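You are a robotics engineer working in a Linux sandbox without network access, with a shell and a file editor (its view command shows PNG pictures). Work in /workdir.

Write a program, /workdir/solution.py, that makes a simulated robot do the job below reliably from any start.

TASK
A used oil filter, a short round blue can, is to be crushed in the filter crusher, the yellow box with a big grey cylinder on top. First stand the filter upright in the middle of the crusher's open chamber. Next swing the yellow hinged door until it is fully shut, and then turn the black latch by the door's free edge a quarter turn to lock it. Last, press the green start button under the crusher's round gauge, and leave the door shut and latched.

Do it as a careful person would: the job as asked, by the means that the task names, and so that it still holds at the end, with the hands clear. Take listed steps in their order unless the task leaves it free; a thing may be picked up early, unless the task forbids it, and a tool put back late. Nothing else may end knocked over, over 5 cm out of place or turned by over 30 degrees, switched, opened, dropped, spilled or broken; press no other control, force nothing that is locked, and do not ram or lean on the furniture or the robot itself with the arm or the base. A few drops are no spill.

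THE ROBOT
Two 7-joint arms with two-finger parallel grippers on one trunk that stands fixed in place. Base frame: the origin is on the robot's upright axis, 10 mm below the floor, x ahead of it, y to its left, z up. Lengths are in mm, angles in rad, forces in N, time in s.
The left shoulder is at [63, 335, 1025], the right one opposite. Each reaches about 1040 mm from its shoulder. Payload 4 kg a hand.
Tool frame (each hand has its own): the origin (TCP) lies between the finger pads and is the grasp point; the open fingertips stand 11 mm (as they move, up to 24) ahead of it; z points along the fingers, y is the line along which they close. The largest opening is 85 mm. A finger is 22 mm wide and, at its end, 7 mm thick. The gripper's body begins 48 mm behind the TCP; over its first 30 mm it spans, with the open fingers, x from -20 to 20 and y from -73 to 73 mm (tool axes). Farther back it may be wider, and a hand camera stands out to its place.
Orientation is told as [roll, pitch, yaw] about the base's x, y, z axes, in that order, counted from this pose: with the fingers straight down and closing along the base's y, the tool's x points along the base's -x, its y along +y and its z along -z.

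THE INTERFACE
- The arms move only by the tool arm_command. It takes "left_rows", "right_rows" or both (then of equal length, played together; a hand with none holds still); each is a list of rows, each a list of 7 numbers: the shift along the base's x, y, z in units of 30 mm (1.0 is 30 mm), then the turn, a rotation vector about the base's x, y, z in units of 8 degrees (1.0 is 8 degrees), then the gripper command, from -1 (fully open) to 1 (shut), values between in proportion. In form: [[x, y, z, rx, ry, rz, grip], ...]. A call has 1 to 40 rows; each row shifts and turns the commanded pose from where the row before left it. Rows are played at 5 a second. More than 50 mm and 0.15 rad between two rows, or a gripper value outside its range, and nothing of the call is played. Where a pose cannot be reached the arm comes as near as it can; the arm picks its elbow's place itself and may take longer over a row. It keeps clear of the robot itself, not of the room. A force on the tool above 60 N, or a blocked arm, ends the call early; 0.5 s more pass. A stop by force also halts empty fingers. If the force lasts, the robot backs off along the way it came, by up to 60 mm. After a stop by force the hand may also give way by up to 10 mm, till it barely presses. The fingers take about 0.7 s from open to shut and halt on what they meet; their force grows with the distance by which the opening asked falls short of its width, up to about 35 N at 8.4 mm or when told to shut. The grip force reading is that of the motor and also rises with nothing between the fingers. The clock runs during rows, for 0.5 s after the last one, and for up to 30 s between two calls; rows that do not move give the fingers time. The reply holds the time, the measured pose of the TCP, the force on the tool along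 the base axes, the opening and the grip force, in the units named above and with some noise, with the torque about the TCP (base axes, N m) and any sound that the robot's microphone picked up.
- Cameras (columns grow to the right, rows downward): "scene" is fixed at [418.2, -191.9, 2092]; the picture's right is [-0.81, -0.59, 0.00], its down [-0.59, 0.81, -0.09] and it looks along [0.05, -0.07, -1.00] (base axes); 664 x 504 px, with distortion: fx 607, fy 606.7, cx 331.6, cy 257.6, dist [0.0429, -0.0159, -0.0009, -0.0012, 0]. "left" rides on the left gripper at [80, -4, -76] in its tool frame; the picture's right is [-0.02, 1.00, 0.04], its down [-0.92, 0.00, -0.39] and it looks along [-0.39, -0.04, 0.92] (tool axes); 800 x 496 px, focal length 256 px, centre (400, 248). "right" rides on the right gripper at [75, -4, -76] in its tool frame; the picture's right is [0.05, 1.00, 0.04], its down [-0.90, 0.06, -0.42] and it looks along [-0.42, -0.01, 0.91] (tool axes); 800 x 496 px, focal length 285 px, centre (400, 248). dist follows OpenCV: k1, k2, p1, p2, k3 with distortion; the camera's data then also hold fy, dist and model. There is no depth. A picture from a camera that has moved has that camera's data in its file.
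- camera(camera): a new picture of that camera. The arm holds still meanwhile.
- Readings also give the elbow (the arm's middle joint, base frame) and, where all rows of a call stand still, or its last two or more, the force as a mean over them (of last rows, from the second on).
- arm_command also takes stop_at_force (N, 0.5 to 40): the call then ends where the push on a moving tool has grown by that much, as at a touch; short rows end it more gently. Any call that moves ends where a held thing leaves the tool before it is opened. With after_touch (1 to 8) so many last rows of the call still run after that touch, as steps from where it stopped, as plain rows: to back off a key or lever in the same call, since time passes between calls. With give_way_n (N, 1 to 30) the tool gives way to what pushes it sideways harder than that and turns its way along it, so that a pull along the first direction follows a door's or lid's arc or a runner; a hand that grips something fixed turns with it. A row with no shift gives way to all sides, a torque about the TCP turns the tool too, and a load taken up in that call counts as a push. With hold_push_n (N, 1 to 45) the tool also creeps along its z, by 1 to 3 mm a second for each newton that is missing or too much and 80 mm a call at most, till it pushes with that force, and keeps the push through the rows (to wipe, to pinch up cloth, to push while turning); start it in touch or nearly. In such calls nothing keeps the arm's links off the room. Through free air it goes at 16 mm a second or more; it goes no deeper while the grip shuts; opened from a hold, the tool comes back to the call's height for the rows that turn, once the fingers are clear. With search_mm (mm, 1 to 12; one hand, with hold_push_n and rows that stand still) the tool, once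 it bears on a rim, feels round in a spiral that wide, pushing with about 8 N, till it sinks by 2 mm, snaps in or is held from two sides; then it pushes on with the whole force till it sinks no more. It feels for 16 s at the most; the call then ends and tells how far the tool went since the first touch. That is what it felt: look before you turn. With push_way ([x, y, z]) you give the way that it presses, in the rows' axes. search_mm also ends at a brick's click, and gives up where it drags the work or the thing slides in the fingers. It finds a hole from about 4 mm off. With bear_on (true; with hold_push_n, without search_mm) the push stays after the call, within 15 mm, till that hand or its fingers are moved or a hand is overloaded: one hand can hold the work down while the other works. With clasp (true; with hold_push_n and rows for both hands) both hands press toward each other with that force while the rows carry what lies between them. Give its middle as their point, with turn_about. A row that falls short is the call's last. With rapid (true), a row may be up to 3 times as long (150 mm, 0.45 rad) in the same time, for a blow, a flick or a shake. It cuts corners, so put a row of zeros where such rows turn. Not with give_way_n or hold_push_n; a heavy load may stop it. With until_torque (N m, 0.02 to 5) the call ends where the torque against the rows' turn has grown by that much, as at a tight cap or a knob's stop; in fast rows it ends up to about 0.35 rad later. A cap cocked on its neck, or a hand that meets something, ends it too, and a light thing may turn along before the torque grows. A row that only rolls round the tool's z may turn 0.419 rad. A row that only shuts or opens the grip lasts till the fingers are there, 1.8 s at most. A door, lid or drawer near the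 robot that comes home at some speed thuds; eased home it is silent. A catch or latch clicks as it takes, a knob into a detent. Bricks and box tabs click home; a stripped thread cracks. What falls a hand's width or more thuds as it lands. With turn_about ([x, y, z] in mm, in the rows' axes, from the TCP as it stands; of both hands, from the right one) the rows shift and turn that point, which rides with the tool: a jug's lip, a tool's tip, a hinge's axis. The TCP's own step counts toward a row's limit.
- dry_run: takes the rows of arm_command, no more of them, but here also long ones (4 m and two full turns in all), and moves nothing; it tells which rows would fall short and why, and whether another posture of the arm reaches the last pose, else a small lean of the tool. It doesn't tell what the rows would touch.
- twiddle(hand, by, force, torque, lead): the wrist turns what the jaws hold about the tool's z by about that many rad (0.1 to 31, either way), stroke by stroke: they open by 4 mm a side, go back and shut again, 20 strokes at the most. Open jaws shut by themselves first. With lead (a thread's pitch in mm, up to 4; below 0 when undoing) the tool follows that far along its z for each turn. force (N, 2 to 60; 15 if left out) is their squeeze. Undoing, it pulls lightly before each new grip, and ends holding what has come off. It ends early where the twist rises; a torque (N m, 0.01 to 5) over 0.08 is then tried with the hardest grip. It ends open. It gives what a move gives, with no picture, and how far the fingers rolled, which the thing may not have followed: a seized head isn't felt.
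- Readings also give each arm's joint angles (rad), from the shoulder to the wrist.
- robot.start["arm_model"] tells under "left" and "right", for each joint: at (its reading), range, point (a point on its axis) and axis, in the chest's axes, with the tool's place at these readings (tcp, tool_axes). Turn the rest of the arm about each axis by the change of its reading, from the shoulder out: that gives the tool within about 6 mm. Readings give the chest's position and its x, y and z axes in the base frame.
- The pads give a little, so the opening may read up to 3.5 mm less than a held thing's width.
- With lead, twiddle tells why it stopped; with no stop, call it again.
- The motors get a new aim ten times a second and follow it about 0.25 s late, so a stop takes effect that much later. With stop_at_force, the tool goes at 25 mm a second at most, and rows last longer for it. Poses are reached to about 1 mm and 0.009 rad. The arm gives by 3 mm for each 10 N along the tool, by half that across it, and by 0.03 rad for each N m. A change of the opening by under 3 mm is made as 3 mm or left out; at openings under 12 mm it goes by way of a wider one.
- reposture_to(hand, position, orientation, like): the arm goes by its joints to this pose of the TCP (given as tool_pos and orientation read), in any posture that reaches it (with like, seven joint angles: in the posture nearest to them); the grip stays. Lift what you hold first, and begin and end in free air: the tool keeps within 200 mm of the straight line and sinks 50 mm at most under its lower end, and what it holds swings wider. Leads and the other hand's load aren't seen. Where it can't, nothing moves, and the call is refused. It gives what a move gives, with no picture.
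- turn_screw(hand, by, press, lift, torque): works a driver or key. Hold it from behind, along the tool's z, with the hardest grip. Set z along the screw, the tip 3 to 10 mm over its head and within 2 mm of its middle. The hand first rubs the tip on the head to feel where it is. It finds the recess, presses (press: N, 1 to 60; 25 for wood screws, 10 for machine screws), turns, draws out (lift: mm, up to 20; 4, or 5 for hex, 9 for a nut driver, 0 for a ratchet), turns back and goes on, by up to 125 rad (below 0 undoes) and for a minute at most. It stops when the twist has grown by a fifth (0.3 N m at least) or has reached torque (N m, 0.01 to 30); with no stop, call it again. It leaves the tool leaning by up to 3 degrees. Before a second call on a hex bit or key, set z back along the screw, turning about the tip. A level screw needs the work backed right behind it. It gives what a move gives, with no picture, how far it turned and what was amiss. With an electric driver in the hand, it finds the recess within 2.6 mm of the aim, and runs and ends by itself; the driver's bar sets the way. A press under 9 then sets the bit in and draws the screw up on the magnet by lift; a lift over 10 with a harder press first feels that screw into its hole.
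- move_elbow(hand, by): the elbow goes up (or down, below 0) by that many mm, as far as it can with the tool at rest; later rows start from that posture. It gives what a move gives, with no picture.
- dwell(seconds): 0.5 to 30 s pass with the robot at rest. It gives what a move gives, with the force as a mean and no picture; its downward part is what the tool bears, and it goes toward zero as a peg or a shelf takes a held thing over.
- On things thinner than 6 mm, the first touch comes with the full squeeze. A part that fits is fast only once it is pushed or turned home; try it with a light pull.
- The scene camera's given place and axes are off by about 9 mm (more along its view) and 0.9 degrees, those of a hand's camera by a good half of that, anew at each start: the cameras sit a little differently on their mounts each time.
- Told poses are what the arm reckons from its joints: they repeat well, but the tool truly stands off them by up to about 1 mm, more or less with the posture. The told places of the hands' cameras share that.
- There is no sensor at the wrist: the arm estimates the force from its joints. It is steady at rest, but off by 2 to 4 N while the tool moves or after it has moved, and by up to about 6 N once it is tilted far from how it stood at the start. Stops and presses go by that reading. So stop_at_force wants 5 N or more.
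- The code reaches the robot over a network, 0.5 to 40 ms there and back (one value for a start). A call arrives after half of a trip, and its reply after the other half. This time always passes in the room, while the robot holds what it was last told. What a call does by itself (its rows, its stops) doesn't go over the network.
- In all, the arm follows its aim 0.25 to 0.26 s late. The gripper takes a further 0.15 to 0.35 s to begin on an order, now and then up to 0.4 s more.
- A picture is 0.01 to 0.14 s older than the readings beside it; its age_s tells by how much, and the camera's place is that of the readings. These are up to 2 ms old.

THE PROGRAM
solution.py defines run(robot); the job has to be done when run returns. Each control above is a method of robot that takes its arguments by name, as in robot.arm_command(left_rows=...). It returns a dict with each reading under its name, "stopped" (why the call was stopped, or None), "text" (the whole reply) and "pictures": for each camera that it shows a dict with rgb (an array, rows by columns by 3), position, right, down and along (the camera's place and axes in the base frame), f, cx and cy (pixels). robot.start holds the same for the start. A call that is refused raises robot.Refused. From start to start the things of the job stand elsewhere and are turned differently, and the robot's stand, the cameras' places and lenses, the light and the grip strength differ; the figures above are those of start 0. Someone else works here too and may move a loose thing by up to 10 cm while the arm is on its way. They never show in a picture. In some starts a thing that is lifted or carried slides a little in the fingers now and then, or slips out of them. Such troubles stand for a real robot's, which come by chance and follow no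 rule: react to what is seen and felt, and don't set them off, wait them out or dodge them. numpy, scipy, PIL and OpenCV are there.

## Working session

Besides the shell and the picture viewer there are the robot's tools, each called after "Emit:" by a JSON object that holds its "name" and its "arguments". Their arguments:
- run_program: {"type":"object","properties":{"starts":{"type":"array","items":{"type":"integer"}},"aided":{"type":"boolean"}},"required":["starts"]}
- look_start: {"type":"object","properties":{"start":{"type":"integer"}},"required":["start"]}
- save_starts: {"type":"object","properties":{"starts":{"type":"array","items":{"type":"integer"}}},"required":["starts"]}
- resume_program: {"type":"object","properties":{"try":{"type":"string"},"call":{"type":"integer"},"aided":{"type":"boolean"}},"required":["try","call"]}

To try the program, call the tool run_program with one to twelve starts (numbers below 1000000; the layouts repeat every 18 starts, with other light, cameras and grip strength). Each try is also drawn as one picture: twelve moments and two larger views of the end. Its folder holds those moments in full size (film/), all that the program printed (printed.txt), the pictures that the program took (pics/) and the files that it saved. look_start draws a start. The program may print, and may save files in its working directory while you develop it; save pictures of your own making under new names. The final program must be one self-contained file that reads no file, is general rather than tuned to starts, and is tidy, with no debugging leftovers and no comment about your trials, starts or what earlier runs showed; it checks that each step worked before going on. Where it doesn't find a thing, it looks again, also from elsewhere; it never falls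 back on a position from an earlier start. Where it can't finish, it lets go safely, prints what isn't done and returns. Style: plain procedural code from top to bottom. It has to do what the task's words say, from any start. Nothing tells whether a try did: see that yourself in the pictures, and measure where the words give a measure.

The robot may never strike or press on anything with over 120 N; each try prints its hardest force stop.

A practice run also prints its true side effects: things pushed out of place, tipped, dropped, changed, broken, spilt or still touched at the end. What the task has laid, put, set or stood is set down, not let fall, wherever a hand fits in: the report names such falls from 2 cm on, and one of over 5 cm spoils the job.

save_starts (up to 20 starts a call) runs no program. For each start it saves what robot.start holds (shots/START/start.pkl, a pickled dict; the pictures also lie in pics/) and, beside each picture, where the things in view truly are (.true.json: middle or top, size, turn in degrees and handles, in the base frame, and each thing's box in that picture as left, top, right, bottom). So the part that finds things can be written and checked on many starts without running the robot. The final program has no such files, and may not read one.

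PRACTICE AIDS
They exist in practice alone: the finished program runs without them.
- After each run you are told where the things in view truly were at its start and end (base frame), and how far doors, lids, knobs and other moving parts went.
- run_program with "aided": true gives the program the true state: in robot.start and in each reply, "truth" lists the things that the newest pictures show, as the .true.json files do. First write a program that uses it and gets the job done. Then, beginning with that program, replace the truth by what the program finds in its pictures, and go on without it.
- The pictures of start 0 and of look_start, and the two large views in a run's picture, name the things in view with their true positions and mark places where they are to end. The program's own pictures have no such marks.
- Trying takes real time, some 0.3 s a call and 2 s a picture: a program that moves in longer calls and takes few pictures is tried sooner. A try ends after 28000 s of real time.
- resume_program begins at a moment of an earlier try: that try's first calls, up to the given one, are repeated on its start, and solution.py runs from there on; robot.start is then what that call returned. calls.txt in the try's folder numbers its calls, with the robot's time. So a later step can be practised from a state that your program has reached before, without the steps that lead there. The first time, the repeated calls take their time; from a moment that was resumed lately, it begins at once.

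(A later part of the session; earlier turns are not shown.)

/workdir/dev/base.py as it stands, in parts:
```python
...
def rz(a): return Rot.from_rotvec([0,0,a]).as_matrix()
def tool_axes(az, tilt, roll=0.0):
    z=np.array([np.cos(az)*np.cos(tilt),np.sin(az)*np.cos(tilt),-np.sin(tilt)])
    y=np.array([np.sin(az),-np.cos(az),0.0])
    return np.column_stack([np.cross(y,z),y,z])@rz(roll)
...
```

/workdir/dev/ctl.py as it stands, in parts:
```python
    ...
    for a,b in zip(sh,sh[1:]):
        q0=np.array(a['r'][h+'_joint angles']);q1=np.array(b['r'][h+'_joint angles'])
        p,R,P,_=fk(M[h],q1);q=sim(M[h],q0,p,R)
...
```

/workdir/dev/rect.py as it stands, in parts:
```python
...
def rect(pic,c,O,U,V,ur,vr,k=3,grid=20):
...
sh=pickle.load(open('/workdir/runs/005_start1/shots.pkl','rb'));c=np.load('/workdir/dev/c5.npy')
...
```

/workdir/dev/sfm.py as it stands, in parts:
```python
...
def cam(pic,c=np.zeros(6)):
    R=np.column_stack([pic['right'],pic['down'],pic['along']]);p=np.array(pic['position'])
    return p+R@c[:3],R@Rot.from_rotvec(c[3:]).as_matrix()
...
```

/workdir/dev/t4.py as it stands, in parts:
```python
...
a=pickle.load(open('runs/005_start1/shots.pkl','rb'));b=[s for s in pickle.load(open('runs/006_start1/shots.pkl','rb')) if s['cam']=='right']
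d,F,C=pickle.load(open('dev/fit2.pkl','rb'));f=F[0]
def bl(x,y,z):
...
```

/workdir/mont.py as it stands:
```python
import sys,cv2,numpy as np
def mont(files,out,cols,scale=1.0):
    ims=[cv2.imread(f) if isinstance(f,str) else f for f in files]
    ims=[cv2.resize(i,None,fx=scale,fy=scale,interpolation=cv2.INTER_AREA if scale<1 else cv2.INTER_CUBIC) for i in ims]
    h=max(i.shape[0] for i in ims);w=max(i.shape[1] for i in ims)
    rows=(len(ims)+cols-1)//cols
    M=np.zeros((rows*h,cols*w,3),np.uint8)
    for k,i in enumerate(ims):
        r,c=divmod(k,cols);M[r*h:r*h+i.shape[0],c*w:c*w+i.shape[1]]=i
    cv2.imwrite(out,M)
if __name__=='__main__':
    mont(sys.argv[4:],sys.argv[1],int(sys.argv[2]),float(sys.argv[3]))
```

View /workdir/pics/m1.png

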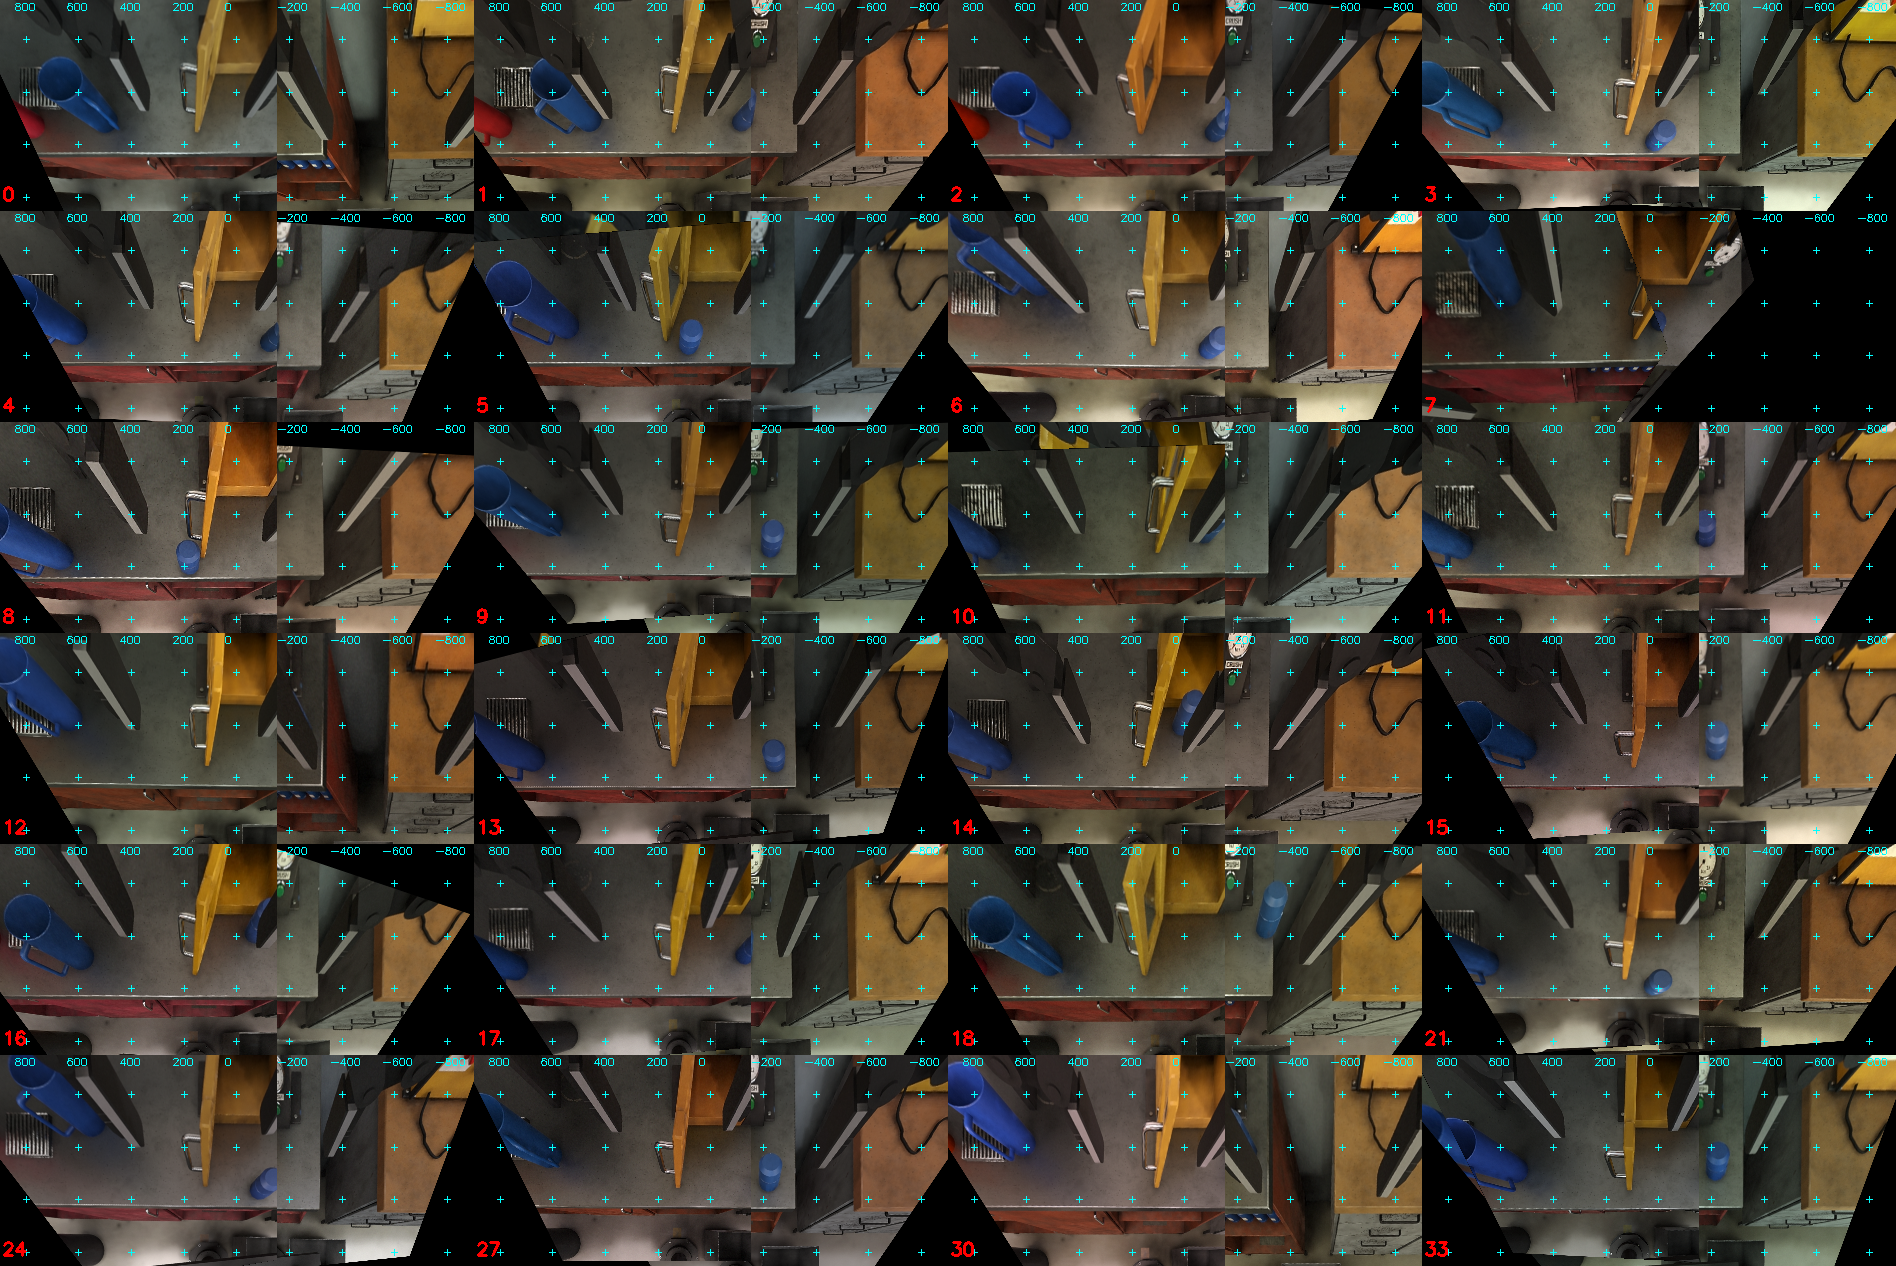

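```bash
cd /workdir; mkdir -p parts; cat > parts/1_geometry.py <<'E'
"""Crush a used oil filter: stand it in the chamber, shut the door, turn the latch, press the start button.

One arm does the job while the other is parked. The crusher is found by fitting its shape to the
hand camera's pictures, and every move is rehearsed on a model of the arm before it is made.

Places are given in the crusher's frame unless they are called base: the origin is the middle of
the chamber's floor, x points into the chamber, y to the hinge side, z up. Lengths are in mm.
A pose is [x, y, z, heading, tilt, roll]: the fingers point along the heading, dipped by the
tilt, and at roll 0 the camera is on top.
"""
import itertools
import warnings

import cv2
import numpy as np
from scipy.optimize import least_squares
from scipy.spatial.transform import Rotation

DEG = np.pi / 180
OPEN, SHUT = 85.0, 0.0
FINGERS_DOWN = np.diag([-1.0, 1.0, -1.0])

# The crusher's shape. A box is (low corner, high corner), a post is (x, y, radius, foot, top).
BENCH = -30.0
HINGE = np.array([-141.0, 110.0, 0.0])
LATCH = np.array([-163.0, -127.0, 186.0])
BUTTON = np.array([-132.5, -154.5, 40.0])
GAUGE = np.array([-141.7, -154.4, 119.6])
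CRUSHER_BOXES = np.array([
    [(-120, -110, -30), (120, 110, 0)],         # chamber floor
    [(-120, 95, 0), (120, 110, 195)],           # hinge-side wall
    [(-120, -110, 0), (120, -95, 195)],         # latch-side wall
    [(-120, -110, 195), (120, 110, 210)],       # roof
    [(-120, -197, -30), (120, -110, 170)],      # control box
    [(-147, -187, 88), (-120, -122, 152)],      # gauge
    [(-149, -142, 172), (-110, -112, 218)],     # latch mount
    [(100, -2000, -30), (900, 2000, 2000)],     # back wall and all behind it
    [(-450, 320, -30), (900, 2000, 200)],       # other things on the bench, hinge side
    [(-480, -2000, -30), (900, -520, 200)],     # other things on the bench, latch side
], float)
CONTROL_BOXES = {"latch": np.array([[(-174, -147, 166), (-149, -107, 206)]], float),
                 "button": np.array([[(-133, -170, 25), (-120, -139, 55)]], float)}
CRUSHER_POSTS = [(0, 0, 57, 130, 145), (0, 0, 22, 145, 195), (0, 0, 104, 210, 900)]     # ram, rod, cylinder
DOOR_BOXES = np.array([[(0, -220, -19), (18, 0, 203)], [(-45, -199, 37), (0, -186, 147)]], float)   # leaf, handle

# The filter's outline as (radius, height above its foot).
FILTER_RINGS = [(37.2, 0.0), (37.2, 50.0), (36.3, 78.0), (26.5, 90.0)]
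FILTER_RADIUS, FILTER_HEIGHT = 37.5, 90.0


# ---------------------------------------------------------------- geometry

def turn_z(angle):
    return Rotation.from_rotvec(np.multiply.outer(angle, [0.0, 0.0, 1.0])).as_matrix()


def corners(low, high):
    return np.array(list(itertools.product(*zip(low, high))), float)


def to_base(frame, points):
    return frame[:3] + points @ turn_z(frame[3]).T


def from_base(frame, points):
    return (points - frame[:3]) @ turn_z(frame[3])


def tool_axes(poses):
    """The tool's x, y and z axes as columns, for one pose or an array of them."""
    poses = np.asarray(poses, float)
    turns = Rotation.from_euler("ZYX", poses[..., 3:].reshape(-1, 3)).as_matrix()
    return turns.reshape(poses.shape[:-1] + (3, 3))[..., ::-1] * [1, -1, 1]


def euler(matrix, order):
    with warnings.catch_warnings():
        warnings.simplefilter("ignore")     # at gimbal lock any of the equivalent triples will do
        return Rotation.from_matrix(matrix).as_euler(order)


def pose_from(point, axes):
    return np.r_[point, euler(axes[:, ::-1] * [1, -1, 1], "ZYX")]


def pose_with(spot, at, heading, tilt, roll=0.0):
    """The pose that brings a spot of the tool frame to a given place."""
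    pose = np.r_[at, heading, tilt, roll].astype(float)
    pose[:3] -= tool_axes(pose) @ spot
    return pose


def shifted(pose, back=0.0, up=0.0, tilt=0.0):
    return pose + np.r_[-back * tool_axes(pose)[:, 2] + [0, 0, up], 0, tilt, 0]


def fill_in(poses, step=15.0, turn=0.06):
    """The way through the poses, in steps no longer than given."""
    way = [np.asarray(poses[0], float)]
    for pose in poses[1:]:
        change = pose - way[-1]
        count = int(np.ceil(max(np.linalg.norm(change[:3]) / step, np.abs(change[3:]).sum() / turn, 1e-6)))
        way.extend(np.linspace(way[-1], pose, count + 1)[1:])
    return np.array(way)


def fingertip(opening):
    """How far the fingertips stand ahead of the TCP."""
    return 24.0 - 13.0 * (opening / OPEN) ** 2


def hand_balls(job, opening):
    """Balls (x, y, z, radius) in the tool frame that fill the hand and wrist; the fingertips come first."""
    tip, half = fingertip(opening), opening / 2
    balls = [(x, side * (half + out), tip - back, out) for back, out in ((4, 4), (14, 7), (24, 7), (34, 7))
             for side in (1, -1) for x in (out - 11, 11 - out)]
    for side in (1, -1):
        for y, z in np.linspace((half + 10, tip - 46), (49 + 0.35 * half, -62 - 0.3 * half), 4):
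            balls += [(9, side * y, z, 10), (-9, side * y, z, 10)]
        balls += [(0, side * 18, -68, 20), (0, side * 36, -88, 20)]
        balls += [(-52, side * 15, z, 6) for z in (-88, -118)] + [(66, side * y, -150, 15) for y in (12, 35)]
    balls += [(0, 0, z, 39) for z in range(-125, -280, -30)] + [(0, 0, -310, 62)]
    place, axes = job["mount"]
    balls += [(*(place + axes @ corner), 4) for corner in corners((-10, -10, -27), (10, 10, -7))]
    return np.array(balls + [(55, 0, -114, 10)], float)


def place_balls(balls, points, axes):
    return points[..., None, :] + balls[:, :3] @ np.swapaxes(axes, -1, -2)


def box_gap(points, boxes):
    beyond = np.maximum(boxes[:, 0] - points[..., None, :], points[..., None, :] - boxes[:, 1])
    return (np.linalg.norm(np.maximum(beyond, 0), axis=-1) + np.minimum(beyond.max(-1), 0)).min(-1)


def post_gap(points, posts):
    x, y, radius, foot, top = np.array(posts, float).T
    aside = np.hypot(points[..., :1] - x, points[..., 1:2] - y) - radius
    above = np.maximum(foot - points[..., 2:], points[..., 2:] - top)
    return (np.hypot(np.maximum(aside, 0), np.maximum(above, 0)) + np.minimum(np.maximum(aside, above), 0)).min(-1)


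def rod_gap(points, start, end):
    along = end - start
    share = np.clip(((points - start) * along).sum(-1) / (along * along).sum(-1), 0, 1)
    return np.linalg.norm(points - start - share[..., None] * along, axis=-1)


def room_gap(job, points, skip=None, door=None):
    """Distance of the points from everything in the room but the thing to skip; door overrides the door's angle."""
    if not job["found"]:
        base = to_base(job["frame"], points)
        return np.minimum(base[..., 2] - job["free_above"], 650 - np.hypot(base[..., 0], 0.6 * base[..., 1]))
    gaps = [points[..., 2] - BENCH, box_gap(points, CRUSHER_BOXES), post_gap(points, CRUSHER_POSTS)]
    gaps += [box_gap(points, boxes) for name, boxes in CONTROL_BOXES.items() if name != skip]
    gaps.append(box_gap((points - HINGE) @ turn_z(-(job["door"] if door is None else door)), DOOR_BOXES))
    if job["filter"] is not None and skip != "filter":
        foot, axes = job["filter"]
        gaps.append(post_gap((points - foot) @ axes, [(0, 0, FILTER_RADIUS, 0, FILTER_HEIGHT)]))
    return np.min(gaps, axis=0)


def ball_gaps(job, balls, poses, skip=None, door=None):
    return room_gap(job, place_balls(balls, poses[..., :3], tool_axes(poses)), skip, door) - balls[:, 3]


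# ---------------------------------------------------------------- the arm's model

def joints_now(job, hand=None):
    return np.array(job["readings"][(hand or job["hand"]) + "_joint angles"], float)


def joint_range(job):
    return np.array(job["model"][job["hand"]]["range"]).T


def arm_at(job, joints, hand=None):
    """For rows of joint angles: the TCP, the tool's axes, and a point and the axis of every joint."""
    model = job["model"][hand or job["hand"]]
    joints = np.atleast_2d(joints)
    chest = turn_z(-job["frame"][3]) @ np.array(job["readings"]["chest axes"]).T
    turn = np.tile(chest, (len(joints), 1, 1))
    shift = np.tile(from_base(job["frame"], np.array(job["readings"]["chest position"])), (len(joints), 1))
    points, axes = [], []
    for angle, point, axis in zip((joints - model["at"]).T, np.array(model["point"]), np.array(model["axis"])):
        points.append(shift + turn @ point)
        axes.append(turn @ axis)
        turn = turn @ Rotation.from_rotvec(np.outer(angle, axis / np.linalg.norm(axis))).as_matrix()
        shift = points[-1] - turn @ point
    return shift + turn @ model["tcp"], turn @ np.array(model["tool_axes"]).T, np.stack(points, 1), np.stack(axes, 1)


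def wrist_reach(job, poses):
    """Distance from the shoulder to the wrist, which the elbow has to span."""
    shoulder = arm_at(job, joints_now(job))[2][0, 1]
    return np.linalg.norm(poses[..., :3] - 310 * tool_axes(poses)[..., 2] - shoulder, axis=-1)


def solve_arm(job, joints, pose, rounds):
    """Take every row of joint angles to the pose with the least joint motion, as the arm itself does."""
    wanted = tool_axes(pose)
    for _ in range(rounds):
        tcp, tool, points, axes = arm_at(job, joints)
        error = np.c_[pose[:3] - tcp, 300 * Rotation.from_matrix(wanted @ tool.transpose(0, 2, 1)).as_rotvec()]
        effect = np.concatenate([np.cross(axes, tcp[:, None] - points), 300 * axes], axis=2)
        step = (effect @ np.linalg.solve(effect.transpose(0, 2, 1) @ effect + 25 * np.eye(6), error[..., None]))[..., 0]
        joints = joints + step / np.maximum(1, 2 * np.abs(step).max(1))[:, None]
    return joints, np.linalg.norm(error, axis=1)


def body_gap(job, points):
    """Distance of the points from the robot's mast, its head and the other arm."""
    other = "left" if job["hand"] == "right" else "right"
    tcp, _, links, _ = arm_at(job, joints_now(job, other), other)
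    foot, neck, crown = from_base(job["frame"], np.array([(-55, 0, 750), (-55, 0, 1520), (-40, 0, 1600)], float))
    rods = [(foot, neck, 50), (neck, crown, 110), (links[0, 0], links[0, 1], 70), (links[0, 1], links[0, 3], 70),
            (links[0, 3], links[0, 5], 70), (links[0, 5], tcp[0], 90)]
    return np.min([rod_gap(points, start, end) - radius for start, end, radius in rods], axis=0)


def arm_gap(job, joints, balls=None):
    """How clear the arm is of the room and of the robot; with its balls, the hand counts against the room too."""
    tcp, tool, points, _ = arm_at(job, joints)
    foot, shoulder, elbow, wrist = (points[:, [index]] for index in (0, 1, 3, 5))
    share = np.linspace(0.2, 1, 6)[:, None]
    links = np.concatenate([elbow + 0.5 * (1 - share) * (shoulder - elbow), elbow + share * (wrist - elbow)], axis=1)
    hand = wrist + share * (tcp[:, None] - wrist)
    gaps = [room_gap(job, links) - 55, body_gap(job, links) - 55, body_gap(job, hand) - 75,
            rod_gap(hand, 3 * foot - 2 * shoulder, shoulder) - 130, rod_gap(hand, shoulder, elbow) - 130]
    if balls is not None:
        gaps.append(room_gap(job, place_balls(balls, tcp, tool)) - balls[:, 3])
    return np.concatenate(gaps, axis=1).min(1)


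def rehearse(job, starts, way):
    """The strain of following the way from each of the start postures; infinite where it fails."""
    low, high = joint_range(job)
    joints, strain, effort = starts, np.zeros(len(starts)), np.zeros(len(starts))
    for pose in way:
        before = joints
        joints, miss = solve_arm(job, joints, pose, 3)
        spare = np.minimum(joints - low, high - joints)
        elbow_spare, spare = spare[:, 3], np.delete(spare, 3, axis=1).min(1)
        jump = np.abs(joints - before).max(1)
        gap = arm_gap(job, joints)
        here = 8 * np.maximum(0.4 - spare, 0) + np.maximum(45 - gap, 0) / 15 + 8 * np.maximum(jump - 0.15, 0)
        here[(miss > 1.5) | (spare < 0.1) | (elbow_spare < 0.02) | (gap < 12) | (jump > 0.45)] = np.inf
        strain, effort = np.maximum(strain, here), effort + jump
    return strain + 0.05 * effort


def best_postures(job, way):
    """Postures from which the arm can follow the way, as (cost, joint angles), the best first."""
    low, high = joint_range(job)
    now = joints_now(job)
    joints, miss = solve_arm(job, np.vstack([now, job["dice"].uniform(low, high, (160, 7))]), way[0], 25)
    joints = (joints + np.pi) % (2 * np.pi) - np.pi
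    joints = joints[(miss < 0.5) & (joints > low).all(1) & (joints < high).all(1)]
    if len(joints) == 0:
        return []
    elbow_height = arm_at(job, joints)[2][:, 3, 2]
    costs = rehearse(job, joints, way) + 0.2 * np.linalg.norm(joints - now, axis=1)
    costs += np.maximum(380 - elbow_height, 0) / 150
    return [(costs[index], joints[index]) for index in np.argsort(costs)[:3] if np.isfinite(costs[index])]


def find_route(job, goal):
    """Postures through which the arm gets to the goal by its joints without touching anything, or None."""
    now = joints_now(job)
    low, high = joint_range(job)
    balls = hand_balls(job, job["opening"])
    ends = arm_at(job, [now, goal])[0]
    end_gaps = arm_gap(job, [now, goal], balls)
    spread = job["dice"].normal(size=(400, 7)) * job["dice"].uniform(0.05, 0.9, (400, 1))
    stops = np.clip(now + job["dice"].uniform(0, 1, (400, 1)) * (goal - now) + spread, low + 0.1, high - 0.1)
    stops = stops[arm_gap(job, stops, balls) > 35]
    lengths = np.linalg.norm(stops - now, axis=1) + np.linalg.norm(stops - goal, axis=1)
    for route in [[now, goal]] + [[now, stop, goal] for stop in stops[np.argsort(lengths)]]:
        joints = np.vstack([np.linspace(a, b, int(np.abs(b - a).max() / 0.025) + 3) for a, b in zip(route, route[1:])])
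        from_ends = np.linalg.norm(arm_at(job, joints)[0][:, None] - ends, axis=2)
        needed = np.minimum((end_gaps - 4 + 0.1 * from_ends).min(1), 30)
        if all((arm_gap(job, joints[::every], balls) >= needed[::every]).all() for every in (8, 1)):
            return route
    return None
E
cat > dev/t6.py <<'E'
from rect import *
exec(open('parts/1_geometry.py').read().replace('def tool_axes','def tool_axes2'))
d,F,C=pickle.load(open('dev/fit2.pkl','rb'));c=C[0]
pr=sh[16]['pic'];p,R=pose(sh[16]['r'],'right');cp,cR=cam(pr);job=dict(mount=(R.T@(cp-p),R.T@cR));print(job['mount'][0],R.T@(cam(pr,C[1])[0]-p))
ims=[]
for i,ax,w,vr in ((13,0,85,(130,-80)),(14,1,85,(105,-105)),(15,1,0,(105,-105))):
    p,R=pose(sh[i]['r'],'right');k=3
    im=rect(sh[i]['pic'],c,p,R[:,2],R[:,ax],(40,-170),vr,k);o=cam(sh[i]['pic'],c)[0];oc=R.T@(o-p);n=1-ax
    for b in hand_balls(job,w):
        s=-oc[n]/(b[n]-oc[n]);q=oc+s*(b[:3]-oc)
        cv2.circle(im,(int((40-q[2])*k),int((vr[0]-q[ax])*k)),int(b[3]*s*k),(255,0,255),1)
    ims.append(im)
mont(ims,'pics/m1.png',3)
E
python3 dev/t6.py
```

```text
[ 77.07398115   4.24229521 -79.97133462] [ 75.62815691   1.3807897  -72.0220798 ]
```

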